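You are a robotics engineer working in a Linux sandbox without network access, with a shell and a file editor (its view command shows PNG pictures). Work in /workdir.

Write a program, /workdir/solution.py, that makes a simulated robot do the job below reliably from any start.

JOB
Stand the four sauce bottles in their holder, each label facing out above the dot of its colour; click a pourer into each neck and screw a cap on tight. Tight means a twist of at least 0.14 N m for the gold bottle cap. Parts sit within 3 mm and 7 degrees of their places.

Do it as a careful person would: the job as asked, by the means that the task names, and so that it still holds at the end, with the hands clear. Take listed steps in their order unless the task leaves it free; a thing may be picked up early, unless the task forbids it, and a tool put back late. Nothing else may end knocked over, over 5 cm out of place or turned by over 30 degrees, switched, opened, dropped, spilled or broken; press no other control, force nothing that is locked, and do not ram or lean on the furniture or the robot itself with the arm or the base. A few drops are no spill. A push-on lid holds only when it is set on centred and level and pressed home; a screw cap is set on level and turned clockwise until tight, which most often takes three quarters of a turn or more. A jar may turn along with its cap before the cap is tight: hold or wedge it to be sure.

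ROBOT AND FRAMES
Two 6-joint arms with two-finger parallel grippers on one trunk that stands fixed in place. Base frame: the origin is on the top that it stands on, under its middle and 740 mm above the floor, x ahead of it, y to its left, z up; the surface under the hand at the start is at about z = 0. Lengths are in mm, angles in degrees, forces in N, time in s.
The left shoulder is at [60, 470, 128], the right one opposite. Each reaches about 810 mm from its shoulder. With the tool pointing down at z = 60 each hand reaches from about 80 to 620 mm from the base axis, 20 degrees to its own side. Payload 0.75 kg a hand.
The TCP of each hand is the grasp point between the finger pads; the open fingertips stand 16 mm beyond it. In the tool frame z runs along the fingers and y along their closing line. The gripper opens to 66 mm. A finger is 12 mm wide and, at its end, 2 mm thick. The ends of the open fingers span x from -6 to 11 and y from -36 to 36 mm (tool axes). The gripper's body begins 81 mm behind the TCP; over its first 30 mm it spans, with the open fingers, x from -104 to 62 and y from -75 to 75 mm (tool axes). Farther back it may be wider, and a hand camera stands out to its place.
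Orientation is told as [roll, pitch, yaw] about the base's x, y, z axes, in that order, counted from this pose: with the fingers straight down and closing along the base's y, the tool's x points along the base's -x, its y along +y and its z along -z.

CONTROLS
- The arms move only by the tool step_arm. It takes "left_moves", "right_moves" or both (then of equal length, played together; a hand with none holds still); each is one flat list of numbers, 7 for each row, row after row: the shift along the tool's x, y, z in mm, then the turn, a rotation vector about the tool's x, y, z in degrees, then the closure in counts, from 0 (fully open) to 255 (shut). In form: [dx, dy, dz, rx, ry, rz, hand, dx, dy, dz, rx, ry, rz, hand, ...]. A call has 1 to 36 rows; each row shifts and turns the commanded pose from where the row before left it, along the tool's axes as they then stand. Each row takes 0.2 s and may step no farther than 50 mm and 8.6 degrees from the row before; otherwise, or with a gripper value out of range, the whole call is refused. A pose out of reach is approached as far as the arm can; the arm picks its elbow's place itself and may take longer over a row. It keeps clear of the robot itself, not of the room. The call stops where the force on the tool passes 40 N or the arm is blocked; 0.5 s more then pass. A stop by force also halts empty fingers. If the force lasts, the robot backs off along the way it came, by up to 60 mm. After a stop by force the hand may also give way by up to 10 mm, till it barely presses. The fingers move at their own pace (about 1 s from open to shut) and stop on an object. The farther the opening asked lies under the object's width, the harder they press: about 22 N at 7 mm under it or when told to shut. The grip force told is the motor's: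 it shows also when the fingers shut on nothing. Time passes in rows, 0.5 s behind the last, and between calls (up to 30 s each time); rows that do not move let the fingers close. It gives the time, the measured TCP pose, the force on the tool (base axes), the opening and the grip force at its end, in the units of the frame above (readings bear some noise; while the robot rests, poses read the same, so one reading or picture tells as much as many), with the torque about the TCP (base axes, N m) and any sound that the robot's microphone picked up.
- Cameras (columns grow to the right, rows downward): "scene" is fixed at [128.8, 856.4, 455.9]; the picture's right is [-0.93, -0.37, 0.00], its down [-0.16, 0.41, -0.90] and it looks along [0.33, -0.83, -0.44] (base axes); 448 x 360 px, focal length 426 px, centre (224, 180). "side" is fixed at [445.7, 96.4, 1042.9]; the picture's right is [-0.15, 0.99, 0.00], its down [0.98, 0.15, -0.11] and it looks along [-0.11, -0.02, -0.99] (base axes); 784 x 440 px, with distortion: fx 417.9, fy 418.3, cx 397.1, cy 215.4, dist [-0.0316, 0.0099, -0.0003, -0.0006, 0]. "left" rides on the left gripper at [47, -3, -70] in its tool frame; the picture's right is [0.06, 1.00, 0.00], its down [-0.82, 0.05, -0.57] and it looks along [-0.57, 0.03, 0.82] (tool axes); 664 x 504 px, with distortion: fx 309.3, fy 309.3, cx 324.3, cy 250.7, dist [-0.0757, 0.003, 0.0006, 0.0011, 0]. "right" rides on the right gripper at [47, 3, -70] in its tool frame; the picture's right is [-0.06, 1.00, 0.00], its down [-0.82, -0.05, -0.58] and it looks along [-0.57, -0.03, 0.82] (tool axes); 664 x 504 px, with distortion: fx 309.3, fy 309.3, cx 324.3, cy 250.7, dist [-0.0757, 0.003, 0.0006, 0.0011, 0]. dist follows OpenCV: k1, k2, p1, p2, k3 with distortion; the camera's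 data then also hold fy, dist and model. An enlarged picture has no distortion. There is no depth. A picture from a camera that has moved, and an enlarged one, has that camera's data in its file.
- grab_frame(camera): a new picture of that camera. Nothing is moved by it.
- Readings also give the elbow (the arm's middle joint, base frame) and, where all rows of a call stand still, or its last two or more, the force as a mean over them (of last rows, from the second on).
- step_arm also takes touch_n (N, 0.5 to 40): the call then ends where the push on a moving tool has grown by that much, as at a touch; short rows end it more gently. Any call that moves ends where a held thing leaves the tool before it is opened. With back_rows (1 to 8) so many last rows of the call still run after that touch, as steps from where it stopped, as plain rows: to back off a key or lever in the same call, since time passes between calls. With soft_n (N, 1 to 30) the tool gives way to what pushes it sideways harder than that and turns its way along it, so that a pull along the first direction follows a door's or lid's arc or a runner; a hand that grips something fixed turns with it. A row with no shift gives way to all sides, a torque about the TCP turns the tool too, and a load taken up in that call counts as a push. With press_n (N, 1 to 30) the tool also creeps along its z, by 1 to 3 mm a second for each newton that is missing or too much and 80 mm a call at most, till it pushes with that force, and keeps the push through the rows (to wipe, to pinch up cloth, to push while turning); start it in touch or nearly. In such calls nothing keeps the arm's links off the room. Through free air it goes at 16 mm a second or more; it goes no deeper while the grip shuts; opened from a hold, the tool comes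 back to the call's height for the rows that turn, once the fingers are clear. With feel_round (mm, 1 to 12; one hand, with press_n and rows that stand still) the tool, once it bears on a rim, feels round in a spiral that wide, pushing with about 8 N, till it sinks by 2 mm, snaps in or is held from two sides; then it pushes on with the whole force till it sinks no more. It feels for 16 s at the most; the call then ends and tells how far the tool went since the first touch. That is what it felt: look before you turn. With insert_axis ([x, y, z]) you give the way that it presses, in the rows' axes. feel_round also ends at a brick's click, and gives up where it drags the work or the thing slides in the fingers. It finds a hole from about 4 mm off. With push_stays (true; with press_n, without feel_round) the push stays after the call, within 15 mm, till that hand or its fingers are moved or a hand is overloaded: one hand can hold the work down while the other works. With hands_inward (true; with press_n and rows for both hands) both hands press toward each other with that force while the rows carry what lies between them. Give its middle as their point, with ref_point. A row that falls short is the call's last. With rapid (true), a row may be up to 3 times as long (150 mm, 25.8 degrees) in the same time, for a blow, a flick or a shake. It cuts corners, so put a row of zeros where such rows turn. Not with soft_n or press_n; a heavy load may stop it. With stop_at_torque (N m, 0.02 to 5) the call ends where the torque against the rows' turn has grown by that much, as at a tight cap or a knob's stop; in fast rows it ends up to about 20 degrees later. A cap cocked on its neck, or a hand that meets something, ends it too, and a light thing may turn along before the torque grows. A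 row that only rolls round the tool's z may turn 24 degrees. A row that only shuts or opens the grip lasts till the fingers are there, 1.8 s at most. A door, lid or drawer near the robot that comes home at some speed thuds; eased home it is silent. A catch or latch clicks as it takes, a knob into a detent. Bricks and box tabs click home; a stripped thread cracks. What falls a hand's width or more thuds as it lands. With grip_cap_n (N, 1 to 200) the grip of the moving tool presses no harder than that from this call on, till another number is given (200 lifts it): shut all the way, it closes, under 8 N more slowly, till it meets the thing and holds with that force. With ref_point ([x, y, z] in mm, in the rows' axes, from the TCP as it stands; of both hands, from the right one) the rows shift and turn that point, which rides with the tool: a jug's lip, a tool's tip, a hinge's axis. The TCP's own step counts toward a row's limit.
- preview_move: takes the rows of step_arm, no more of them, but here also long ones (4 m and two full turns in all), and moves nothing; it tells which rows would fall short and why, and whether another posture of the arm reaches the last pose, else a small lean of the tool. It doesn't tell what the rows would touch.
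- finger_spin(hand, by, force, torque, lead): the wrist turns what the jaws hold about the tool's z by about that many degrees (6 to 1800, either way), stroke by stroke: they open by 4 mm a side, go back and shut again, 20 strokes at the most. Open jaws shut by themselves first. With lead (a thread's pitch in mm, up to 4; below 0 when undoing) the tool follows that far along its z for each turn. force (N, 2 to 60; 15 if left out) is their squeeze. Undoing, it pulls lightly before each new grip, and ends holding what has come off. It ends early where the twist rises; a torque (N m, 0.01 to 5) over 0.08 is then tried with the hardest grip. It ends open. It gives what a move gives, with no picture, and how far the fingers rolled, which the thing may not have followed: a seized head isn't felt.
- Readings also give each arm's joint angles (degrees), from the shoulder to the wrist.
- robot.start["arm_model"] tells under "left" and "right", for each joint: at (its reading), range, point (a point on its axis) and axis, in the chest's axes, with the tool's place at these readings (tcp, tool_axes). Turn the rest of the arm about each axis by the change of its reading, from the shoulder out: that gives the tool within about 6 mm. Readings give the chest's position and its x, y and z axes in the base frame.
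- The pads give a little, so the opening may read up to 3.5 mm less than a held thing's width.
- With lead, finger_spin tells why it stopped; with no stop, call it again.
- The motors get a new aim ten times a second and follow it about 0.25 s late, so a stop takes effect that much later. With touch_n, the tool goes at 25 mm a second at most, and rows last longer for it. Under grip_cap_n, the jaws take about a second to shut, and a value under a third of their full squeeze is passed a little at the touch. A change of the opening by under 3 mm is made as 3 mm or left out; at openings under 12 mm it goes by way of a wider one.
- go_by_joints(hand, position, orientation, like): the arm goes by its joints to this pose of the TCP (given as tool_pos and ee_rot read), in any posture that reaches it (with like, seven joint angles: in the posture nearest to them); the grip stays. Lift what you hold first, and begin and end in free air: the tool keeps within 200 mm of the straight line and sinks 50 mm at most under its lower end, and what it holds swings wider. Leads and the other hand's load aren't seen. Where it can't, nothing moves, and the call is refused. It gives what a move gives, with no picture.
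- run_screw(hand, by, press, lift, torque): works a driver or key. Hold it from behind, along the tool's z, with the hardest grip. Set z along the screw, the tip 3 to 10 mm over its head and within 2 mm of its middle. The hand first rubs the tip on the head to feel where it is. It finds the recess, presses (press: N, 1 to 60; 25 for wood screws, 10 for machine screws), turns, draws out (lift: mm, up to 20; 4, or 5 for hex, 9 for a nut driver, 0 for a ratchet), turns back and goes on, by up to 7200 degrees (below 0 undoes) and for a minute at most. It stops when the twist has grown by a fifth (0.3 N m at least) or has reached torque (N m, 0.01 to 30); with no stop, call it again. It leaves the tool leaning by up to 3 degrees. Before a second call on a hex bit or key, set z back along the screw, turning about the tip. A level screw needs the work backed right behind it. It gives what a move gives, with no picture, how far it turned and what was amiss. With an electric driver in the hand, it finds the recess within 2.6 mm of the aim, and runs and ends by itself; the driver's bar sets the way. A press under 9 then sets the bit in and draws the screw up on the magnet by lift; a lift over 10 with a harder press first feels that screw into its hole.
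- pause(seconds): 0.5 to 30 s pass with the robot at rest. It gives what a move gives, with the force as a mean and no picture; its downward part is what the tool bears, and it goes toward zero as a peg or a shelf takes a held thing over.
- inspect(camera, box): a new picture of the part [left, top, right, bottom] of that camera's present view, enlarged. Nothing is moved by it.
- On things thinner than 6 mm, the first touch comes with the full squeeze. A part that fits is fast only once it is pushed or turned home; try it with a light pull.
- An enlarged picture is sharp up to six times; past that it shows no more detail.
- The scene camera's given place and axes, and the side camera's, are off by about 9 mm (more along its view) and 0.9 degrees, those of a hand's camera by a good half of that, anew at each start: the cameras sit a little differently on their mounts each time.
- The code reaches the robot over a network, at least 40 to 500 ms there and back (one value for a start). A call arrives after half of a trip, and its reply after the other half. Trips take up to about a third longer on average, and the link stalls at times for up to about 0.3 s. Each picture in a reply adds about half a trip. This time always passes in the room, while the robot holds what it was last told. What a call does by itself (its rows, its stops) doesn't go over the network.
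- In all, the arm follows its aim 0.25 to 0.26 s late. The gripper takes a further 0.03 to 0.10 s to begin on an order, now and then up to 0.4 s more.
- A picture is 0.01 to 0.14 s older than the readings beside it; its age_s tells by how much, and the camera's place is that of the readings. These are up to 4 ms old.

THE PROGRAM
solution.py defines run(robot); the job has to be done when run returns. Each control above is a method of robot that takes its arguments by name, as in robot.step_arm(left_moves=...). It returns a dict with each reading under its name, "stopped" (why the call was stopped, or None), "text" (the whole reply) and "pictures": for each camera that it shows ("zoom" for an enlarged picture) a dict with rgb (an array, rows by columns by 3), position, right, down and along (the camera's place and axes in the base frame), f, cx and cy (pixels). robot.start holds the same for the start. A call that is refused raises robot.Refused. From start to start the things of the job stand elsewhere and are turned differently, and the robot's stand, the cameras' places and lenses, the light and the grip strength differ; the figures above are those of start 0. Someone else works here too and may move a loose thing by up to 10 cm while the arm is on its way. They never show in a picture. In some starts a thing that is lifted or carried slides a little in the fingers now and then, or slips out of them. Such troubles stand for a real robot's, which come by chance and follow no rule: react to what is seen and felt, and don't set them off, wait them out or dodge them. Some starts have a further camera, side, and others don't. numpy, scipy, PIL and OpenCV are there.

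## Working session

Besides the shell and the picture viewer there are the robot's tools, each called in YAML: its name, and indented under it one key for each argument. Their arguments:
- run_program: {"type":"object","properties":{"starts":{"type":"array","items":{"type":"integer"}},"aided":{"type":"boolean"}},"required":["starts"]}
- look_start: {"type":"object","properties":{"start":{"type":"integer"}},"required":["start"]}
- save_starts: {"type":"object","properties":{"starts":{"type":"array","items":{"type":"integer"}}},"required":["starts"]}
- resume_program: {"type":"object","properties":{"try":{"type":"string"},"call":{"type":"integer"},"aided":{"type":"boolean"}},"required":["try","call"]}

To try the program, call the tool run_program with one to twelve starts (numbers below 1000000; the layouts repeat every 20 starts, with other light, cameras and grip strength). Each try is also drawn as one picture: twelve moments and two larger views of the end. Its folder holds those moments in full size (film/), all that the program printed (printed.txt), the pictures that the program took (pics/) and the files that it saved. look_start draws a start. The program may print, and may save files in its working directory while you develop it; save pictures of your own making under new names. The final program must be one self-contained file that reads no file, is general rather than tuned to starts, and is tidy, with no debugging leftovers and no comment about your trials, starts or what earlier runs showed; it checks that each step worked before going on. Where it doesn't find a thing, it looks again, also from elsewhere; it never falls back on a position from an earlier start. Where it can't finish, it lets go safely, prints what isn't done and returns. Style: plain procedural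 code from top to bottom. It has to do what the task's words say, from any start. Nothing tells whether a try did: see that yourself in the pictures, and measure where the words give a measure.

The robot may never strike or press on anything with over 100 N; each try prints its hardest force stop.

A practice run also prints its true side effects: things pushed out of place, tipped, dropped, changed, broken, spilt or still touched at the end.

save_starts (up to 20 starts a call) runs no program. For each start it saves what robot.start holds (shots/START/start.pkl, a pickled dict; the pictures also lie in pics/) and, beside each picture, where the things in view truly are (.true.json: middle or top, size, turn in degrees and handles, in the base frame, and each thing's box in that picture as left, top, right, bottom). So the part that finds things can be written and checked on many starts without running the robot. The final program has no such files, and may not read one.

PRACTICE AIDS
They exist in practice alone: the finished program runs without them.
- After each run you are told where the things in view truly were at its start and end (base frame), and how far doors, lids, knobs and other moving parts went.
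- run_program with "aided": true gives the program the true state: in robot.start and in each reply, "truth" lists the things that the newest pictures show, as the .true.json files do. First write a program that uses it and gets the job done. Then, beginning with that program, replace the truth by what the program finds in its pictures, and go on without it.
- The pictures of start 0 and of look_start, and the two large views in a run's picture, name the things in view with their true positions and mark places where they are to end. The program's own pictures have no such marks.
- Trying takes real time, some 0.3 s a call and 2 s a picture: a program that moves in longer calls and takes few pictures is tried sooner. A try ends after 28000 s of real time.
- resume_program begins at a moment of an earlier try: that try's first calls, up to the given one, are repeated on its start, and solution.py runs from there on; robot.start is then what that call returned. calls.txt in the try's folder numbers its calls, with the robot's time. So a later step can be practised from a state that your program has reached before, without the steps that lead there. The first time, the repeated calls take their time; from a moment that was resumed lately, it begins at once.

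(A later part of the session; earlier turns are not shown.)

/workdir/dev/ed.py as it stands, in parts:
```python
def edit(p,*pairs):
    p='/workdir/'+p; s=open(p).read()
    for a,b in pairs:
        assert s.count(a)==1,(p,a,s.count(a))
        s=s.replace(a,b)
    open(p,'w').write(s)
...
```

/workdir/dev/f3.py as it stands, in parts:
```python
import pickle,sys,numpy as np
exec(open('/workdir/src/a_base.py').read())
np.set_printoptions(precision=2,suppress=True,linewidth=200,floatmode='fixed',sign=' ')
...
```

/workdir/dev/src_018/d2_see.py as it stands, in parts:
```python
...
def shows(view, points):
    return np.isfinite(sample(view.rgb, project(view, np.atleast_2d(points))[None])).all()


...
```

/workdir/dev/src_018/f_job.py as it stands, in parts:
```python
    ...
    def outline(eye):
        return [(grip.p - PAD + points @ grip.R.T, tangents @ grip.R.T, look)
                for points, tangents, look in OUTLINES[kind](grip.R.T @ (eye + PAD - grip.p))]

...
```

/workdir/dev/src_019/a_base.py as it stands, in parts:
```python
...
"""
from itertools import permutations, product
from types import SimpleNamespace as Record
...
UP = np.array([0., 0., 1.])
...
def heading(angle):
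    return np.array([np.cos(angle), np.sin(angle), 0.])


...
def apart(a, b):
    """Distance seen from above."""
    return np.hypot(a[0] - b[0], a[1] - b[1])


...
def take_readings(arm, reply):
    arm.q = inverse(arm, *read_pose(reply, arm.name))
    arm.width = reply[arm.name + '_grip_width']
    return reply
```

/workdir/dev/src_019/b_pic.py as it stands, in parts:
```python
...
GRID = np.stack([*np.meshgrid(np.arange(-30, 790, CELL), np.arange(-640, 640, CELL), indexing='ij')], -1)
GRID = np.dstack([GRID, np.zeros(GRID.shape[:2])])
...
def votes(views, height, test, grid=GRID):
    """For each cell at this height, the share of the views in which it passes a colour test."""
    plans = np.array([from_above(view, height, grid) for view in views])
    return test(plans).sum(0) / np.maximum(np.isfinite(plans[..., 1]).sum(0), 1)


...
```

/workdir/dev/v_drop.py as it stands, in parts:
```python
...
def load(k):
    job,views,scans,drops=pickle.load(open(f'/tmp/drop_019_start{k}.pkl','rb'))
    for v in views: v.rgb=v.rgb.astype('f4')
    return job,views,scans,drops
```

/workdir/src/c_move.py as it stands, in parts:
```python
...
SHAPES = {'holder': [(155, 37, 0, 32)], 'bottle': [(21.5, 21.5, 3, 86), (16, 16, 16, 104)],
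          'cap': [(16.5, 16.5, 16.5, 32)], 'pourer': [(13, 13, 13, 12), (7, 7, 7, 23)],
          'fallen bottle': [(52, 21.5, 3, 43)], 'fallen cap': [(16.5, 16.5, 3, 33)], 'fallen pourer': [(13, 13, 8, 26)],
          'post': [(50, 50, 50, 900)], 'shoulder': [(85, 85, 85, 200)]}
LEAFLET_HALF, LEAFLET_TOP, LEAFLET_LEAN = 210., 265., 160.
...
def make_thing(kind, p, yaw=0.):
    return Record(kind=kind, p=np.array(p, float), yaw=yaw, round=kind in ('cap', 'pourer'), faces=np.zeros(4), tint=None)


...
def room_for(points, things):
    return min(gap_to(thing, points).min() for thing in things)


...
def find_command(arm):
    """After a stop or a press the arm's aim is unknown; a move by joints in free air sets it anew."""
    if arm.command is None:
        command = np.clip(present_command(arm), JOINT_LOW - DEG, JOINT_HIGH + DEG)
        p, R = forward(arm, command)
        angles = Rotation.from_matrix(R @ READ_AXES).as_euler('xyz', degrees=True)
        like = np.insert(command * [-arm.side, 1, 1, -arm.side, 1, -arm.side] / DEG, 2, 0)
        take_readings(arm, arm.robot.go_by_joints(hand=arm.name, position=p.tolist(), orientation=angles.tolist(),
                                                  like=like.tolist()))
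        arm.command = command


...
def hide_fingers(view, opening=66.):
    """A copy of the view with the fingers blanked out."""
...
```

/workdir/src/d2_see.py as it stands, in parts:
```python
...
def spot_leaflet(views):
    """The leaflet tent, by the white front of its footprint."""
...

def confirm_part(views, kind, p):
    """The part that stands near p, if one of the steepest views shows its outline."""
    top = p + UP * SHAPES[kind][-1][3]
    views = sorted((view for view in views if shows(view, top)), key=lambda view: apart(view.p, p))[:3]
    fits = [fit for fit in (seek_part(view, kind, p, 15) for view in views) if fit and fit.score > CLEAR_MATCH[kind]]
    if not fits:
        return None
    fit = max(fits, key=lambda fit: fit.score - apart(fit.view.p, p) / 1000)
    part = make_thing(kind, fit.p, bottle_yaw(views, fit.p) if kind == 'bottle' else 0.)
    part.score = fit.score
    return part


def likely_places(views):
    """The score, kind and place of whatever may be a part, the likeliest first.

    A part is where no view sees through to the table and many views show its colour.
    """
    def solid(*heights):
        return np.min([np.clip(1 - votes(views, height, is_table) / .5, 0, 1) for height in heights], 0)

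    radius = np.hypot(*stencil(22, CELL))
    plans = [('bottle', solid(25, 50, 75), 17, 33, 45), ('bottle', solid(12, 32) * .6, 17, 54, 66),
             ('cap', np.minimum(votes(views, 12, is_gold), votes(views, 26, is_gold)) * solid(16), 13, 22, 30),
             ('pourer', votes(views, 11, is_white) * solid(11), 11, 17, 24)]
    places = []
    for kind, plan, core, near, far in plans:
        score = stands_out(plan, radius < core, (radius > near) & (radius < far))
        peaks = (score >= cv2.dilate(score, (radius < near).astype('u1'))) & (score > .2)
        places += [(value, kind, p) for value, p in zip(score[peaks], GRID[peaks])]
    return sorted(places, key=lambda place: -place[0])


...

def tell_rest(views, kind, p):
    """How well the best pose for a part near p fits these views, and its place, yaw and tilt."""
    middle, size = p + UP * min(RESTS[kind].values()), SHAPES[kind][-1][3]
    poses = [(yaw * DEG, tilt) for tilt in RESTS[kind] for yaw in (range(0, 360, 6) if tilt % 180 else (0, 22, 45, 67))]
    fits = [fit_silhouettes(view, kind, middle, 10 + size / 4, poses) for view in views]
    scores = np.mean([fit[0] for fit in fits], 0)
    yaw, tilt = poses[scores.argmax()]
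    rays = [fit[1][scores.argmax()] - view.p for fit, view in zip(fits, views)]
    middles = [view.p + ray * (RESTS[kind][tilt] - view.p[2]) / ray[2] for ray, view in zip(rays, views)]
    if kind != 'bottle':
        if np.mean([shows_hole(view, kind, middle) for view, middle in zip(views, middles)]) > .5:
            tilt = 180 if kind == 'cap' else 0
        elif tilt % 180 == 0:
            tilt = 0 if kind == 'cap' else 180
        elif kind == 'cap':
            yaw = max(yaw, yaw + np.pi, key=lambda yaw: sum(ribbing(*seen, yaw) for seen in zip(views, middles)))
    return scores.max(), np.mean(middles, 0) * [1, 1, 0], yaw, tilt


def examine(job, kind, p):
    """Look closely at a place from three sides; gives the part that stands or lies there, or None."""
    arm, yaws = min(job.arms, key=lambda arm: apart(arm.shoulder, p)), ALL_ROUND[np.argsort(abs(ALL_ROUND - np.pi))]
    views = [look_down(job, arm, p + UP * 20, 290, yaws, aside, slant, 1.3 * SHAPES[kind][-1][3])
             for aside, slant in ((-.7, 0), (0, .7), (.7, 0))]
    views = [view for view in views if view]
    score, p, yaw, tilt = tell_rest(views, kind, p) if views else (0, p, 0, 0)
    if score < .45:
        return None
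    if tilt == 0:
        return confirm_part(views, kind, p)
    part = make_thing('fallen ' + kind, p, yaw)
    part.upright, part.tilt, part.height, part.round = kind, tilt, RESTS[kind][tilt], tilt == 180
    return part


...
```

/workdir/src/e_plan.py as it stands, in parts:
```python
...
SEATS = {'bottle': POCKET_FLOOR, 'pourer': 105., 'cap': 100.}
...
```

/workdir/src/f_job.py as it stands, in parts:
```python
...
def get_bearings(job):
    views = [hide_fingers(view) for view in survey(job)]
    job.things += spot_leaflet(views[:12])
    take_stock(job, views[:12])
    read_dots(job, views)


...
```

```bash
cd /workdir && cat > /tmp/e.py <<'EOF'
exec(open('/workdir/dev/ed.py').read())
edit('src/c_move.py',
("""'shoulder': [(85, 85, 85, 200)]}""","""'shoulder': [(85, 85, 85, 200)], 'wall': [(200, 1000, 0, 900)]}"""),
('''        take_readings(arm, arm.robot.go_by_joints(hand=arm.name, position=p.tolist(), orientation=angles.tolist(),
                                                  like=like.tolist()))
        arm.command = command
''','''        with suppress(arm.robot.Refused):
            take_readings(arm, arm.robot.go_by_joints(hand=arm.name, position=p.tolist(), orientation=angles.tolist(),
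                                                      like=like.tolist()))
            arm.command = command
'''))
edit('src/a_base.py',("from itertools import","from contextlib import suppress\nfrom itertools import"))
edit('src/d2_see.py',
('''def confirm_part(views, kind, p):
    """The part that stands near p, if one of the steepest views shows its outline."""
    top = p + UP * SHAPES[kind][-1][3]
    views = sorted((view for view in views if shows(view, top)), key=lambda view: apart(view.p, p))[:3]
''','''def spot_walls(views):
    """Bounds for the hands: the table's far edge, and a little way beyond either side."""
    table = votes(views, 0, is_table) > .6
    return [make_thing('wall', heading(yaw) * (np.percentile((table * (GRID @ heading(yaw))).max(axis), 80) + beyond + 200), yaw)
            for yaw, axis, beyond in ((0, 0, 0), (np.pi / 2, 1, 80), (-np.pi / 2, 1, 80))]


def steepest(views, point):
    return sorted((view for view in views if shows(view, point)), key=lambda view: apart(view.p, point))[:3]


def confirm_part(views, kind, p):
    """The part that stands near p, if one of the steepest views shows its outline."""
    views = steepest(views, p + UP * SHAPES[kind][-1][3])
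'''),
("('bottle', solid(12, 32) * .6, 17, 54, 66)","('bottle', solid(12, 32), 17, 54, 66)"),
("""def tell_rest(views, kind, p):
    \"\"\"How well the best pose for a part near p fits these views, and its place, yaw and tilt.\"\"\"
""","""def tell_rest(views, kind, p, step):
    \"\"\"How well the best pose for a part near p fits these views, and its place, yaw (to step degrees) and tilt.\"\"\"
    if not views:
        return 0., p, 0., 0
"""),
("(range(0, 360, 6) if tilt % 180 else (0, 22, 45, 67))]","range(0, 360 if tilt % 180 else 90, max(step, 23 * (tilt % 180 == 0)))]"),
("""    views = [view for view in views if view]
    score, p, yaw, tilt = tell_rest(views, kind, p) if views else (0, p, 0, 0)
""","""    views = [view for view in views if view]
    score, p, yaw, tilt = tell_rest(views, kind, p, 6)
"""))
edit('src/f_job.py',
("    job.things += spot_leaflet(views[:12])\n","    job.things += spot_leaflet(views[:12]) + spot_walls(views[:12])\n"))
EOF
python3 /tmp/e.py
cat > /tmp/d.py <<'EOF'
exec(open('/workdir/dev/v_drop.py').read())
import time
for k in (0,3,9,14,18,36):
    job,views,scans,drops=load(k)
    S=[hide_fingers(v) for v in views if scans[0]<=v.n<scans[1]]
    tr={}
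    for v in S:
        for t in v.truth: tr[(t.kind,tuple(t.raw['centre']))]=t
    things=[t for t in job.things if t.kind not in SEATS]+spot_walls(S)
    print(k,[t.p[:2].round() for t in things[-3:]])
    out=[];t0=time.time()
    for value,kind,p in likely_places(S):
        if room_for(p[None]+5*UP,things)<SHAPES[kind][0][0]/2: continue
        t=min((t for t in tr.values() if t.kind in SEATS),key=lambda t:apart(t.p,p))
        d=apart(t.p,p)
        if t.tilt==0 and d<15: continue
        if value<.3: out.append('.'); continue
        sc=tell_rest(steepest(S,p+20*UP),kind,p,24)[0]
        out.append('%s%s v%.2f s%.2f'%(kind[0],('=%s%d/%.0f'%(t.kind[0],t.tilt,d) if d<45 else '(%.0f,%.0f)'%tuple(p[:2])),value,sc))
    print('  ',' | '.join(o for o in out if o!='.'),'weak',out.count('.'),'%.0fs'%(time.time()-t0),flush=True)
EOF
timeout 560 python3 /tmp/d.py
```

```text
0 [array([974.,   0.]), array([  0., 918.]), array([   0., -827.])]
   b=b90/2 v1.00 s0.67 | b=c180/1 v0.98 s0.49 | p=p117/2 v0.98 s0.91 | p=p117/3 v0.98 s0.92 | p=p117/2 v0.98 s0.91 | c=c180/5 v0.95 s0.86 | c=c180/4 v0.95 s0.86 | c=c180/4 v0.93 s0.83 | b=c180/1 v0.92 s0.51 | b(-15,-229) v0.84 s0.00 | b(-15,224) v0.83 s0.00 | b=c90/2 v0.82 s0.53 | c=c90/5 v0.79 s0.82 | p=p180/4 v0.76 s0.92 | p=p117/1 v0.74 s0.84 | b(-15,-256) v0.73 s0.00 | b(-15,254) v0.73 s0.00 | b(-15,608) v0.73 s0.00 | b=b0/17 v0.73 s0.49 | b(-15,614) v0.71 s0.00 | b=c90/38 v0.59 s0.00 | b(279,-505) v0.53 s0.00 | b=b90/17 v0.51 s0.67 | b(654,-556) v0.43 s0.35 | b(-15,410) v0.42 s0.40 | b(441,-559) v0.41 s0.34 | b(444,-559) v0.41 s0.35 | b(447,-559) v0.41 s0.35 | b(450,-559) v0.41 s0.35 | b(453,-559) v0.41 s0.35 | b(456,-559) v0.41 s0.35 | b(459,-559) v0.41 s0.36 | b(462,-559) v0.41 s0.35 | b(465,-559) v0.41 s0.36 | b(468,-559) v0.41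 s0.36 | b(471,-559) v0.41 s0.35 | b(474,-559) v0.41 s0.35 | b(477,-559) v0.41 s0.35 | b(480,-559) v0.41 s0.36 | b(483,-559) v0.41 s0.35 | b(486,-559) v0.41 s0.35 | b(489,-559) v0.41 s0.36 | b(492,-559) v0.41 s0.36 | b(513,-559) v0.41 s0.33 | b(195,-559) v0.40 s0.34 | b(198,-559) v0.40 s0.34 | b(201,-559) v0.40 s0.34 | b(204,-559) v0.40 s0.34 | b(207,-559) v0.40 s0.33 | p(684,-592) v0.40 s0.09 | b(414,-550) v0.38 s0.38 | b(417,-550) v0.38 s0.38 | b(231,-541) v0.37 s0.33 | b(648,-550) v0.36 s0.35 | b(-15,-568) v0.36 s0.00 | b(-15,-565) v0.36 s0.00 | b(-15,-562) v0.36 s0.00 | b(-15,-559) v0.36 s0.00 | b(-15,-556) v0.36 s0.00 | b(-15,-553) v0.36 s0.00 | b(-15,-550) v0.36 s0.00 | b(-15,-547) v0.36 s0.00 | b(-15,-544) v0.36 s0.00 | b(-15,-541) v0.36 s0.00 | b(-15,-538) v0.36 s0.00 | b(-15,-535) v0.36 s0.00 | b(-15,-532) v0.36 s0.00 | b(174,-553) v0.36 s0.33 | b(177,-553) v0.36 s0.33 | b(468,-553) v0.36 s0.35 | b(471,-553) v0.36 s0.35 | b(474,-553) v0.36 s0.35 | b(477,-553) v0.36 s0.35 | b(480,-553) v0.36 s0.35 | b(483,-553) v0.36 s0.35 | b(486,-553) v0.36 s0.35 | b(489,-553) v0.36 s0.35 | b(492,-553) v0.36 s0.35 | b(495,-553) v0.36 s0.35 | b(498,-553) v0.36 s0.35 | b(501,-553) v0.36 s0.34 | b(504,-553) v0.36 s0.35 | b(507,-553) v0.36 s0.35 | b(510,-553) v0.36 s0.34 | b(513,-553) v0.36 s0.34 | b(516,-553) v0.36 s0.33 | b(534,-553) v0.36 s0.33 | b(537,-553) v0.36 s0.34 | c=c90/10 v0.33 s0.40 | c=c90/13 v0.33 s0.40 | c=c90/16 v0.33 s0.40 | c=c90/13 v0.33 s0.40 | c=c90/16 v0.33 s0.40 | p=b90/42 v0.31 s0.62 weak 0 39s
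3 [array([941.,   0.]), array([  0., 918.]), array([   0., -920.])]
   b=b90/4 v1.00 s0.59 | b=b90/2 v1.00 s0.60 | b=b90/2 v1.00 s0.60 | b=b90/5 v1.00 s0.59 | b=b90/2 v1.00 s0.60 | b=b90/2 v1.00 s0.60 | b=b90/5 v1.00 s0.59 | b=b90/6 v1.00 s0.59 | b=b90/5 v1.00 s0.60 | b=b90/5 v1.00 s0.60 | b=b90/7 v1.00 s0.60 | b=c90/1 v1.00 s0.50 | b=c90/3 v1.00 s0.38 | b=c180/2 v0.98 s0.43 | c=c180/2 v0.97 s0.90 | b(255,-505) v0.92 s0.00 | b(255,-505) v0.86 s0.00 | b(255,-502) v0.86 s0.00 | b(258,-505) v0.86 s0.00 | b(-15,-214) v0.84 s0.00 | b(-15,227) v0.84 s0.00 | b(237,-610) v0.82 s0.00 | b(240,-610) v0.82 s0.00 | b(243,-610) v0.82 s0.00 | p=p63/2 v0.82 s0.85 | b=c90/3 v0.80 s0.34 | b(330,-628) v0.79 s0.00 | b=c90/1 v0.76 s0.39 | b(-15,-244) v0.73 s0.00 | b(-15,254) v0.73 s0.00 | b(339,-625) v0.73 s0.00 | b(-15,623) v0.70 s0.20 | b(-15,-625) v0.66 s0.20 | c=c90/7 v0.65 s0.71 | b(-15,-625) v0.61 s0.20 | b(-15,623) v0.61 s0.20 | b(717,-625) v0.60 s0.28 | c=c90/5 v0.56 s0.85 | b(153,-442) v0.56 s0.45 | b(150,437) v0.55 s0.44 | b(234,-625) v0.54 s0.00 | b(222,-571) v0.53 s0.00 | b(102,383) v0.52 s0.42 | c=c90/10 v0.52 s0.86 | b(411,-580) v0.51 s0.00 | b(147,-427) v0.51 s0.44 | b(411,-589) v0.50 s0.00 | b(102,380) v0.49 s0.43 | b=c90/14 v0.49 s0.39 | b=c90/16 v0.49 s0.39 | b=c90/18 v0.49 s0.38 | b=c90/11 v0.49 s0.38 | b=c90/13 v0.49 s0.39 | b=c90/7 v0.49 s0.38 | b=c90/9 v0.49 s0.38 | b=c90/12 v0.49 s0.38 | b=b90/6 v0.46 s0.60 | b(-15,410) v0.46 s0.38 | b(54,-625) v0.46 s0.26 | b(-15,-568) v0.36 s0.00 | b(-15,-565) v0.36 s0.00 | b(-15,-562) v0.36 s0.00 | b(-15,-559) v0.36 s0.00 | b(-15,-556) v0.36 s0.00 | b(-15,-553) v0.36 s0.00 | b(-15,-550) v0.36 s0.00 | b(-15,-547) v0.36 s0.00 | b(-15,-544) v0.36 s0.00 | b(-15,-541) v0.36 s0.00 | b(-15,-538) v0.36 s0.00 | b(-15,-535) v0.36 s0.00 | b(-15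,-532) v0.36 s0.00 | b(-15,530) v0.36 s0.00 | b(-15,533) v0.36 s0.00 | b(-15,536) v0.36 s0.00 | b(-15,539) v0.36 s0.00 | b(-15,542) v0.36 s0.00 | b(-15,545) v0.36 s0.00 | b(-15,548) v0.36 s0.00 | b(-15,551) v0.36 s0.00 | b(-15,554) v0.36 s0.00 | b(-15,557) v0.36 s0.00 | b(-15,560) v0.36 s0.00 | b(-15,563) v0.36 s0.00 | b(-15,566) v0.36 s0.00 | b(657,-634) v0.36 s0.36 weak 188 22s
9 [array([980.,   0.]), array([  0., 918.]), array([   0., -881.])]
   c=c180/5 v0.99 s0.84 | b=b90/3 v0.99 s0.81 | b=b90/6 v0.99 s0.81 | b=c180/4 v0.98 s0.45 | b=c180/4 v0.91 s0.50 | p=p117/4 v0.89 s0.87 | b=c90/7 v0.87 s0.35 | c=c180/5 v0.86 s0.87 | b(-15,-253) v0.84 s0.00 | b(-15,-250) v0.84 s0.00 | b(-15,221) v0.83 s0.00 | b=b90/5 v0.82 s0.70 | b=c90/5 v0.81 s0.40 | b(564,-616) v0.77 s0.37 | b(567,-625) v0.77 s0.38 | b(678,-616) v0.76 s0.33 | b(252,-496) v0.75 s0.00 | p=p63/2 v0.74 s0.81 | b(-15,251) v0.73 s0.00 | b(-15,623) v0.73 s0.28 | b(-12,623) v0.73 s0.30 | b(144,-616) v0.73 s0.35 | b(-15,-277) v0.73 s0.00 | b(249,-490) v0.71 s0.00 | b(-15,623) v0.70 s0.28 | b(-15,-625) v0.66 s0.20 | c=c90/10 v0.66 s0.84 | c=c90/9 v0.65 s0.80 | b(-15,-625) v0.61 s0.20 | b(558,-619) v0.54 s0.38 | b(558,-616) v0.54 s0.37 | b(561,-619) v0.54 s0.37 | b(561,-616) v0.54 s0.37 | b(561,-613) v0.54 s0.37 | b(564,-619) v0.54 s0.37 | b(564,-616) v0.54 s0.37 | b(564,-613) v0.54 s0.37 | b(567,-619) v0.54 s0.38 | b(567,-616) v0.54 s0.37 | b(567,-613) v0.54 s0.37 | b(570,-619) v0.54 s0.38 | b(570,-616) v0.54 s0.37 | b(570,-613) v0.54 s0.37 | b(573,-619) v0.54 s0.38 | b(573,-616) v0.54 s0.37 | b(573,-613) v0.54 s0.37 | b(576,-619) v0.54 s0.38 | b(576,-616) v0.54 s0.37 | b(576,-613) v0.54 s0.37 | b(579,-619) v0.54 s0.37 | b(579,-616) v0.54 s0.37 | b(579,-613) v0.54 s0.37 | b(582,-619) v0.54 s0.37 | b(582,-616) v0.54 s0.38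 | b(582,-613) v0.54 s0.37 | b(585,-619) v0.54 s0.38 | b(585,-616) v0.54 s0.37 | b(585,-613) v0.54 s0.37 | b(588,-619) v0.54 s0.38 | b(588,-616) v0.54 s0.38 | b(588,-613) v0.54 s0.37 | b(591,-619) v0.54 s0.37 | b(591,-616) v0.54 s0.38 | b(501,-613) v0.53 s0.34 | b(504,-616) v0.53 s0.33 | b(504,-613) v0.53 s0.35 | b(507,-616) v0.53 s0.35 | b(507,-613) v0.53 s0.35 | b(510,-616) v0.53 s0.35 | b(510,-613) v0.53 s0.35 | b(513,-616) v0.53 s0.35 | b(513,-613) v0.53 s0.34 | b(636,-616) v0.53 s0.35 | b(636,-613) v0.53 s0.36 | b(639,-616) v0.53 s0.35 | b(639,-613) v0.53 s0.35 | b(642,-616) v0.53 s0.34 | b(642,-613) v0.53 s0.33 | b(645,-616) v0.53 s0.33 | b(645,-613) v0.53 s0.33 | b(648,-613) v0.53 s0.33 | b(150,-613) v0.48 s0.35 | b(153,-613) v0.48 s0.36 | b(156,-613) v0.48 s0.36 | b(159,-613) v0.48 s0.36 | b(162,-613) v0.48 s0.36 | b(165,-613) v0.48 s0.36 | b(-15,-406) v0.42 s0.42 | b(396,-571) v0.42 s0.00 | p=b90/12 v0.39 s0.35 | b=b90/10 v0.38 s0.80 | b(222,-571) v0.37 s0.00 | b(-15,-568) v0.36 s0.00 | b(-15,-565) v0.36 s0.00 | b(-15,-562) v0.36 s0.00 | b(-15,-559) v0.36 s0.00 | b(-15,-556) v0.36 s0.00 | b(-15,-553) v0.36 s0.00 | b(-15,-550) v0.36 s0.00 | b(-15,-547) v0.36 s0.00 | b(-15,-544) v0.36 s0.00 | b(-15,-541) v0.36 s0.00 | b(-15,-538) v0.36 s0.00 | b(-15,-535) v0.36 s0.00 | b(-15,-532) v0.36 s0.00 | b(-15,530) v0.36 s0.00 | b(-15,533) v0.36 s0.00 | b(-15,536) v0.36 s0.00 | b(-15,539) v0.36 s0.00 | b(-15,542) v0.36 s0.00 | b(-15,545) v0.36 s0.00 | b(-15,548) v0.36 s0.00 | b(-15,551) v0.36 s0.00 | b(-15,554) v0.36 s0.00 | b(42,-625) v0.36 s0.21 | b(45,-625) v0.36 s0.20 | b(48,-625) v0.36 s0.20 | b(51,-625) v0.36 s0.20 | b(54,-625) v0.36 s0.20 | b(57,-625) v0.36 s0.20 | b(255,-625) v0.36 s0.00 | b(258,-625) v0.36 s0.00 | b(261,-625) v0.36 s0.00 | b(264,-625) v0.36 s0.00 |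 b(267,-625) v0.36 s0.00 | b(270,-625) v0.36 s0.00 | b(273,-625) v0.36 s0.00 | b(276,-625) v0.36 s0.00 | b(279,-625) v0.36 s0.00 | b(282,-625) v0.36 s0.00 | b(285,-625) v0.36 s0.00 | b(288,-625) v0.36 s0.00 | b(291,-625) v0.36 s0.00 | b(294,-625) v0.36 s0.00 | b(297,-625) v0.36 s0.00 | b(300,-625) v0.36 s0.00 | b(303,-625) v0.36 s0.00 | b(306,-625) v0.36 s0.00 | b(309,-625) v0.36 s0.00 | b(312,-625) v0.36 s0.00 | b(315,-625) v0.36 s0.00 | b(318,-625) v0.36 s0.00 | b(321,-625) v0.36 s0.00 | b(324,-625) v0.36 s0.00 | b(327,-625) v0.36 s0.00 | b(330,-625) v0.36 s0.00 | b(333,-625) v0.36 s0.00 | b(336,-625) v0.36 s0.00 | b(339,-625) v0.36 s0.00 | b(342,-625) v0.36 s0.00 | b(345,-625) v0.36 s0.00 | b(348,-625) v0.36 s0.00 | b(351,-625) v0.36 s0.00 | b(354,-625) v0.36 s0.00 | b(357,-625) v0.36 s0.00 | b(360,-625) v0.36 s0.00 | b(363,-625) v0.36 s0.00 | b(366,-625) v0.36 s0.00 | b(369,-625) v0.36 s0.00 | b(372,-625) v0.36 s0.00 | b(315,-526) v0.36 s0.00 | b(321,-529) v0.36 s0.00 | b=b90/2 v0.32 s0.69 weak 2 40s
14 [array([869.,   0.]), array([  0., 918.]), array([   0., -830.])]
   b=c180/5 v0.99 s0.48 | b=b90/6 v0.99 s0.80 | c=c180/4 v0.99 s0.74 | c=c180/5 v0.94 s0.65 | b=c180/4 v0.88 s0.46 | p=p72/2 v0.88 s0.68 | b=c90/4 v0.86 s0.58 | b=c90/3 v0.84 s0.38 | b(-15,-253) v0.84 s0.00 | b(-15,-250) v0.84 s0.00 | b(-15,215) v0.83 s0.00 | p=p63/2 v0.82 s0.84 | p=p117/3 v0.76 s0.76 | b(-15,611) v0.75 s0.35 | b(-15,248) v0.73 s0.00 | b(-15,-280) v0.73 s0.00 | c=c90/7 v0.72 s0.73 | b(-15,620) v0.72 s0.35 | c=c90/10 v0.72 s0.65 | b(258,-505) v0.63 s0.00 | p(48,611) v0.61 s0.32 | b(255,-499) v0.61 s0.00 | p(9,608) v0.59 s0.26 | b(-3,-91) v0.56 s0.00 | p(-18,632) v0.51 s0.31 | p(-18,635) v0.51 s0.34 | p=b90/42 v0.43 s0.59 | b(-15,-403) v0.43 s0.40 | b(-15,410) v0.43 s0.39 | b(453,-562) v0.41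 s0.32 | b(456,-562) v0.41 s0.32 | b(459,-562) v0.41 s0.32 | b(462,-562) v0.41 s0.32 | b(465,-562) v0.41 s0.33 | b(468,-562) v0.41 s0.32 | b(471,-562) v0.41 s0.32 | b(474,-562) v0.41 s0.33 | b(477,-562) v0.41 s0.33 | b(480,-562) v0.41 s0.34 | b(483,-562) v0.41 s0.33 | b(486,-562) v0.41 s0.34 | b(489,-562) v0.41 s0.34 | b(492,-562) v0.41 s0.34 | b(495,-562) v0.41 s0.34 | b(498,-562) v0.41 s0.34 | b(501,-562) v0.41 s0.33 | b(504,-562) v0.41 s0.32 | b(507,-562) v0.41 s0.32 | b(510,-562) v0.41 s0.32 | b(513,-562) v0.41 s0.32 | b(516,-562) v0.41 s0.32 | b(519,-562) v0.41 s0.32 | b(522,-562) v0.41 s0.33 | b(525,-562) v0.41 s0.34 | b(528,-562) v0.41 s0.35 | b(531,-562) v0.41 s0.34 | b(534,-562) v0.41 s0.34 | b(537,-562) v0.41 s0.34 | b(540,-562) v0.41 s0.33 | b(543,-562) v0.41 s0.33 | b(546,-562) v0.41 s0.32 | b(549,-562) v0.41 s0.32 | b(552,-562) v0.41 s0.31 | b(555,-562) v0.41 s0.31 | b(558,-562) v0.41 s0.31 | b(561,-562) v0.41 s0.31 | b(564,-562) v0.41 s0.31 | b(567,-562) v0.41 s0.31 | b(570,-562) v0.41 s0.31 | b(573,-562) v0.41 s0.31 | b(576,-562) v0.41 s0.31 | b(579,-562) v0.41 s0.31 | b(582,-562) v0.41 s0.31 | b(585,-562) v0.41 s0.31 | b(588,-562) v0.41 s0.30 | p=c90/12 v0.37 s0.40 | b(-15,-568) v0.36 s0.00 | b(-15,-565) v0.36 s0.00 | b(-15,-562) v0.36 s0.00 | b(-15,-559) v0.36 s0.00 | b(-15,-556) v0.36 s0.00 | b(-15,-553) v0.36 s0.00 | b(-15,-550) v0.36 s0.00 | b(-15,-547) v0.36 s0.00 | b(-15,-544) v0.36 s0.00 | b(-15,-541) v0.36 s0.00 | b(-15,-538) v0.36 s0.00 | b(-15,-535) v0.36 s0.00 | b(-15,-532) v0.36 s0.00 | b(-15,530) v0.36 s0.00 | b(429,-556) v0.36 s0.38 | b(432,-556) v0.36 s0.31 | b(435,-556) v0.36 s0.32 | b(438,-556) v0.36 s0.31 | b(441,-556) v0.36 s0.32 | b(444,-556) v0.36 s0.31 | b(447,-556) v0.36 s0.32 | b(450,-556) v0.36 s0.31 | b(453,-556) v0.36 s0.32 | b(456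,-556) v0.36 s0.32 | b(459,-556) v0.36 s0.32 | b(462,-556) v0.36 s0.32 | b(465,-556) v0.36 s0.32 | b(468,-556) v0.36 s0.32 | b(471,-556) v0.36 s0.32 | b(474,-556) v0.36 s0.32 | b(477,-556) v0.36 s0.33 | b(480,-556) v0.36 s0.34 | b(483,-556) v0.36 s0.34 | b(486,-556) v0.36 s0.34 | b(489,-556) v0.36 s0.34 | b(492,-556) v0.36 s0.33 | b(495,-556) v0.36 s0.33 | b(498,-556) v0.36 s0.33 | b(501,-556) v0.36 s0.33 | b(504,-556) v0.36 s0.32 | b(507,-556) v0.36 s0.32 | b(510,-556) v0.36 s0.32 | b(513,-556) v0.36 s0.32 | b(516,-556) v0.36 s0.32 | b(519,-556) v0.36 s0.32 | b(522,-556) v0.36 s0.33 | b(525,-556) v0.36 s0.34 | b(528,-556) v0.36 s0.34 | b(531,-556) v0.36 s0.35 | b(534,-556) v0.36 s0.34 | b(537,-556) v0.36 s0.33 | b(540,-556) v0.36 s0.33 | b(543,-556) v0.36 s0.33 | b(546,-556) v0.36 s0.32 | b(549,-556) v0.36 s0.32 | b(552,-556) v0.36 s0.31 | b(555,-556) v0.36 s0.31 | b(558,-556) v0.36 s0.31 | b(561,-556) v0.36 s0.31 | b(564,-556) v0.36 s0.30 | b(567,-556) v0.36 s0.31 | b(570,-556) v0.36 s0.31 | b(573,-556) v0.36 s0.30 | b(576,-556) v0.36 s0.31 | b(579,-556) v0.36 s0.31 | b(582,-556) v0.36 s0.31 | b(585,-556) v0.36 s0.30 | b(588,-556) v0.36 s0.30 | b(591,-556) v0.36 s0.30 | b(381,-553) v0.36 s0.00 | b(168,-553) v0.34 s0.32 | p=c90/15 v0.34 s0.32 | b(216,-544) v0.33 s0.18 weak 0 59s
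18 [array([989.,   0.]), array([  0., 918.]), array([   0., -878.])]
   b=b90/15 v0.99 s0.84 | c=c180/1 v0.99 s0.78 | b=c180/12 v0.98 s0.43 | b=c180/3 v0.98 s0.39 | c=c180/9 v0.96 s0.83 | b(777,593) v0.85 s0.30 | b(777,596) v0.85 s0.30 | b(777,599) v0.85 s0.30 | p=p117/3 v0.85 s0.83 | p=p117/4 v0.84 s0.89 | b(-15,-211) v0.84 s0.00 | b(-15,194) v0.84 s0.00 | b=c90/5 v0.83 s0.50 | b=c90/6 v0.83 s0.50 | b(768,617) v0.81 s0.30 | b(747,-616) v0.81 s0.34 | b(747,-613) v0.81 s0.35 | b(747,-610) v0.81 s0.34 | b(750,-616) v0.81 s0.34 | b(750,-613) v0.81 s0.34 | b(750,-610) v0.81 s0.34 | b(753,-616) v0.81 s0.34 | b(753,-613) v0.81 s0.34 | b(753,-610) v0.81 s0.34 | b(756,-610) v0.81 s0.34 | b(759,-610) v0.81 s0.34 | b(759,-607) v0.81 s0.34 | b(762,-610) v0.81 s0.33 | b(762,-607) v0.81 s0.34 | b(-15,227) v0.73 s0.00 | b(177,-616) v0.73 s0.35 | b(180,-616) v0.73 s0.35 | b(183,-616) v0.73 s0.36 | b(186,-616) v0.73 s0.36 | b(-15,-241) v0.73 s0.00 | b(480,-616) v0.73 s0.31 | b(483,-616) v0.73 s0.31 | b(486,-616) v0.73 s0.31 | b(489,-616) v0.73 s0.31 | b(492,-616) v0.73 s0.32 | b(495,-616) v0.73 s0.32 | b(498,-616) v0.73 s0.32 | b(501,-616) v0.73 s0.32 | b(504,-616) v0.73 s0.32 | b(-15,611) v0.71 s0.40 | b(777,464) v0.70 s0.29 | b(774,311) v0.70 s0.29 | b(774,-211) v0.69 s0.31 | b(774,-253) v0.69 s0.36 | b(771,509) v0.68 s0.31 | b(291,-484) v0.67 s0.00 | b(-15,-625) v0.66 s0.20 | b(-18,605) v0.65 s0.00 | p=p117/4 v0.65 s0.77 | b(777,-418) v0.65 s0.30 | b(777,-556) v0.63 s0.29 | b(-15,-625) v0.61 s0.20 | b(774,-625) v0.61 s0.32 | c=c90/3 v0.57 s0.82 | b(153,-439) v0.55 s0.44 | b(102,-382) v0.53 s0.42 | b(144,-418) v0.49 s0.43 | b(393,-565) v0.49 s0.00 | b(138,-613) v0.48 s0.28 | b(141,-613) v0.48 s0.28 | b(144,-613) v0.48 s0.28 | b(147,-613) v0.48 s0.29 | b(150,-613) v0.48 s0.29 | b(153,-613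) v0.48 s0.30 | b(156,-613) v0.48 s0.32 | b(159,-613) v0.48 s0.33 | b(162,-613) v0.48 s0.35 | b(165,-613) v0.48 s0.36 | b(168,-613) v0.48 s0.36 | b(171,-613) v0.48 s0.36 | b(174,-613) v0.48 s0.36 | b(177,-613) v0.48 s0.36 | b(453,-613) v0.48 s0.33 | b(456,-613) v0.48 s0.33 | b(459,-613) v0.48 s0.33 | b(462,-613) v0.48 s0.33 | b(465,-613) v0.48 s0.34 | b(468,-613) v0.48 s0.33 | b(471,-613) v0.48 s0.32 | b(474,-613) v0.48 s0.30 | b(477,-613) v0.48 s0.31 | b(480,-613) v0.48 s0.31 | b(483,-613) v0.48 s0.31 | b(486,-613) v0.48 s0.31 | b(489,-613) v0.48 s0.31 | b(492,-613) v0.48 s0.31 | b(495,-613) v0.48 s0.32 | b(498,-613) v0.48 s0.32 | b(501,-613) v0.48 s0.32 | b(504,-613) v0.48 s0.31 | b(507,-613) v0.48 s0.31 | b(510,-613) v0.48 s0.30 | b(513,-613) v0.48 s0.29 | b(516,-613) v0.48 s0.30 | b(519,-613) v0.48 s0.30 | b(105,-382) v0.48 s0.42 | b(-15,407) v0.45 s0.39 | b(327,-556) v0.44 s0.00 | b(330,-556) v0.44 s0.00 | b(414,557) v0.43 s0.00 | b(414,557) v0.43 s0.00 | b(414,560) v0.43 s0.00 | b(417,557) v0.43 s0.00 | b(417,560) v0.43 s0.00 | b(261,-583) v0.41 s0.00 | b(720,-589) v0.37 s0.37 | b(-15,-568) v0.36 s0.00 | b(-15,-565) v0.36 s0.00 | b(-15,-562) v0.36 s0.00 | b(-15,-559) v0.36 s0.00 | b(-15,-556) v0.36 s0.00 | b(-15,-553) v0.36 s0.00 | b(-15,-550) v0.36 s0.00 | b(-15,-547) v0.36 s0.00 | b(-15,-544) v0.36 s0.00 | b(-15,-541) v0.36 s0.00 | b(-15,-538) v0.36 s0.00 | b(-15,-535) v0.36 s0.00 | b(-15,-532) v0.36 s0.00 | b(42,-625) v0.36 s0.19 | b(45,-625) v0.36 s0.19 | b(48,-625) v0.36 s0.19 | b(51,-625) v0.36 s0.19 | b(54,-625) v0.36 s0.19 | b(57,-625) v0.36 s0.19 | b(291,-625) v0.36 s0.00 | b(294,-625) v0.36 s0.00 | b(297,-625) v0.36 s0.00 | b(300,-625) v0.36 s0.00 | b(303,-625) v0.36 s0.00 | b(306,-625) v0.36 s0.00 | b(309,-625) v0.36 s0.00 | b(312,-625) v0.36 s0.00 | b(315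,-625) v0.36 s0.00 | b(318,-625) v0.36 s0.00 | b(321,-625) v0.36 s0.00 | b(324,-625) v0.36 s0.00 | b(327,-625) v0.36 s0.00 | b(330,-625) v0.36 s0.00 | b(333,-625) v0.36 s0.00 | b(336,-625) v0.36 s0.00 | b(339,-625) v0.36 s0.00 | b(342,-625) v0.36 s0.00 | b(345,-625) v0.36 s0.00 | b(348,-625) v0.36 s0.00 | b(351,-625) v0.36 s0.00 | b(354,-625) v0.36 s0.00 | b(357,-625) v0.36 s0.00 | b(360,-625) v0.36 s0.00 | b(363,-625) v0.36 s0.00 | b(366,-625) v0.36 s0.00 | b(369,-625) v0.36 s0.00 | b(372,-625) v0.36 s0.00 | b(699,-625) v0.36 s0.38 | b(702,-625) v0.36 s0.38 | b(705,-625) v0.36 s0.38 | b(708,-625) v0.36 s0.37 | b(711,-625) v0.36 s0.37 | b(714,-625) v0.36 s0.37 | b(717,-625) v0.36 s0.37 | b(279,-481) v0.34 s0.14 | p=b90/28 v0.31 s0.54 weak 0 48s
36 [array([881.,   0.]), array([  0., 876.]), array([   0., -920.])]
   b=b90/3 v1.00 s0.78 | b=b90/2 v1.00 s0.79 | b=b90/2 v1.00 s0.78 | b=c180/3 v1.00 s0.40 | c=c180/3 v1.00 s0.81 | p=p117/2 v0.93 s0.90 | p=p117/2 v0.89 s0.91 | b(-15,-217) v0.84 s0.00 | b(-15,-214) v0.84 s0.00 | b(-15,212) v0.84 s0.00 | b(-15,-625) v0.77 s0.34 | b(264,-505) v0.75 s0.00 | b(267,614) v0.74 s0.36 | b(267,617) v0.74 s0.36 | b(270,614) v0.74 s0.36 | b(270,617) v0.74 s0.36 | b(273,614) v0.74 s0.36 | b(351,614) v0.74 s0.36 | b(351,617) v0.74 s0.36 | b(354,614) v0.74 s0.36 | b(354,617) v0.74 s0.37 | b(357,614) v0.74 s0.37 | b(357,617) v0.74 s0.37 | b(360,614) v0.74 s0.36 | b(360,617) v0.74 s0.37 | b(363,614) v0.74 s0.37 | b(363,617) v0.74 s0.37 | b(366,614) v0.74 s0.36 | b(366,617) v0.74 s0.37 | b(369,614) v0.74 s0.37 | b(369,617) v0.74 s0.37 | b(372,614) v0.74 s0.37 | b(372,617) v0.74 s0.37 | b(375,614) v0.74 s0.37 | b(375,617) v0.74 s0.37 | b(459,614) v0.74 s0.32 | b(462,614) v0.74 s0.32 | b(465,614) v0.74 s0.32 | b(159,614) v0.73 s0.35 | b(162,614) v0.73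 s0.35 | b(-15,-244) v0.73 s0.00 | b(-15,239) v0.73 s0.00 | b(576,614) v0.73 s0.36 | b(-15,-625) v0.71 s0.34 | b(261,-502) v0.70 s0.00 | b(237,-613) v0.70 s0.00 | b(402,-601) v0.69 s0.00 | b(402,-598) v0.69 s0.00 | c=c90/4 v0.68 s0.63 | b(-15,623) v0.66 s0.20 | b(663,-625) v0.65 s0.26 | b(-15,623) v0.61 s0.20 | b(147,425) v0.59 s0.41 | b(237,-625) v0.58 s0.00 | b(393,-625) v0.57 s0.00 | b(150,437) v0.55 s0.42 | b(402,-574) v0.55 s0.00 | b(228,-568) v0.53 s0.00 | b(102,383) v0.52 s0.42 | b(321,611) v0.50 s0.34 | b(324,611) v0.50 s0.34 | b(327,611) v0.50 s0.34 | b(-15,410) v0.48 s0.38 | b(102,380) v0.48 s0.42 | b(420,611) v0.48 s0.34 | b(423,611) v0.48 s0.34 | b(426,611) v0.48 s0.34 | b(429,611) v0.48 s0.35 | b(432,611) v0.48 s0.34 | b(435,611) v0.48 s0.34 | b(438,611) v0.48 s0.34 | b(441,611) v0.48 s0.33 | b(444,611) v0.48 s0.31 | b(447,611) v0.48 s0.31 | b(450,611) v0.48 s0.31 | b(453,611) v0.48 s0.31 | b(456,611) v0.48 s0.31 | b(459,611) v0.48 s0.32 | b(462,611) v0.48 s0.32 | b(465,611) v0.48 s0.32 | b(468,611) v0.48 s0.32 | b(471,611) v0.48 s0.32 | b(474,611) v0.48 s0.32 | b(477,611) v0.48 s0.31 | b(480,611) v0.48 s0.31 | b(483,611) v0.48 s0.31 | b(486,611) v0.48 s0.31 | b(489,611) v0.48 s0.32 | b(492,611) v0.48 s0.31 | b(495,611) v0.48 s0.31 | b(498,611) v0.48 s0.31 | b(501,611) v0.48 s0.31 | b(504,611) v0.48 s0.32 | b(507,611) v0.48 s0.32 | b(510,611) v0.48 s0.31 | b(513,611) v0.48 s0.31 | b(516,611) v0.48 s0.30 | b(519,611) v0.48 s0.30 | b(522,611) v0.48 s0.30 | b(525,611) v0.48 s0.29 | b(528,611) v0.48 s0.30 | b(531,611) v0.48 s0.30 | b(534,611) v0.48 s0.30 | b(537,611) v0.48 s0.29 | b(540,611) v0.48 s0.29 | b(543,611) v0.48 s0.29 | b(546,611) v0.48 s0.29 | b(549,611) v0.48 s0.30 | b(552,611) v0.48 s0.32 | b(195,611) v0.47 s0.35 | b(198,611) v0.47 s0.35 | b(243,611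) v0.46 s0.32 | b(129,611) v0.44 s0.29 | b(132,608) v0.44 s0.29 | b(132,611) v0.44 s0.29 | b(135,608) v0.44 s0.29 | b(135,611) v0.44 s0.29 | b(138,608) v0.44 s0.29 | b(138,611) v0.44 s0.29 | b(141,608) v0.44 s0.29 | b(141,611) v0.44 s0.29 | b(669,-550) v0.41 s0.25 | b=b90/23 v0.39 s0.79 | p=b90/41 v0.37 s0.58 | b(318,-529) v0.36 s0.00 | b(-15,-541) v0.36 s0.00 | b(-15,-538) v0.36 s0.00 | b(-15,-535) v0.36 s0.00 | b(-15,-532) v0.36 s0.00 | b(-15,530) v0.36 s0.00 | b(-15,533) v0.36 s0.00 | b(-15,536) v0.36 s0.00 | b(-15,539) v0.36 s0.00 | b(-15,542) v0.36 s0.00 | b(-15,545) v0.36 s0.00 | b(-15,548) v0.36 s0.00 | b(-15,551) v0.36 s0.00 | b(-15,554) v0.36 s0.00 | b(-15,557) v0.36 s0.00 | b(-15,560) v0.36 s0.00 | b(-15,563) v0.36 s0.00 | b(-15,566) v0.36 s0.00 | b(42,623) v0.36 s0.18 | b(45,623) v0.36 s0.18 | b(48,623) v0.36 s0.17 | b(51,623) v0.36 s0.16 | b(54,623) v0.36 s0.15 | b(57,623) v0.36 s0.14 | b(60,623) v0.36 s0.15 | b(63,623) v0.36 s0.17 | b(66,623) v0.36 s0.18 | b(69,623) v0.36 s0.19 | b(72,623) v0.36 s0.20 | b(297,-625) v0.36 s0.00 | b(300,-625) v0.36 s0.00 | b(303,-625) v0.36 s0.00 | b(306,-625) v0.36 s0.00 | b(309,-625) v0.36 s0.00 | b(312,-625) v0.36 s0.00 | b(315,-625) v0.36 s0.00 | b(318,-625) v0.36 s0.00 | b(321,-625) v0.36 s0.00 | b(324,-625) v0.36 s0.00 | b(327,-625) v0.36 s0.00 | b(330,-625) v0.36 s0.00 | b(333,-625) v0.36 s0.00 weak 2 42s
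```

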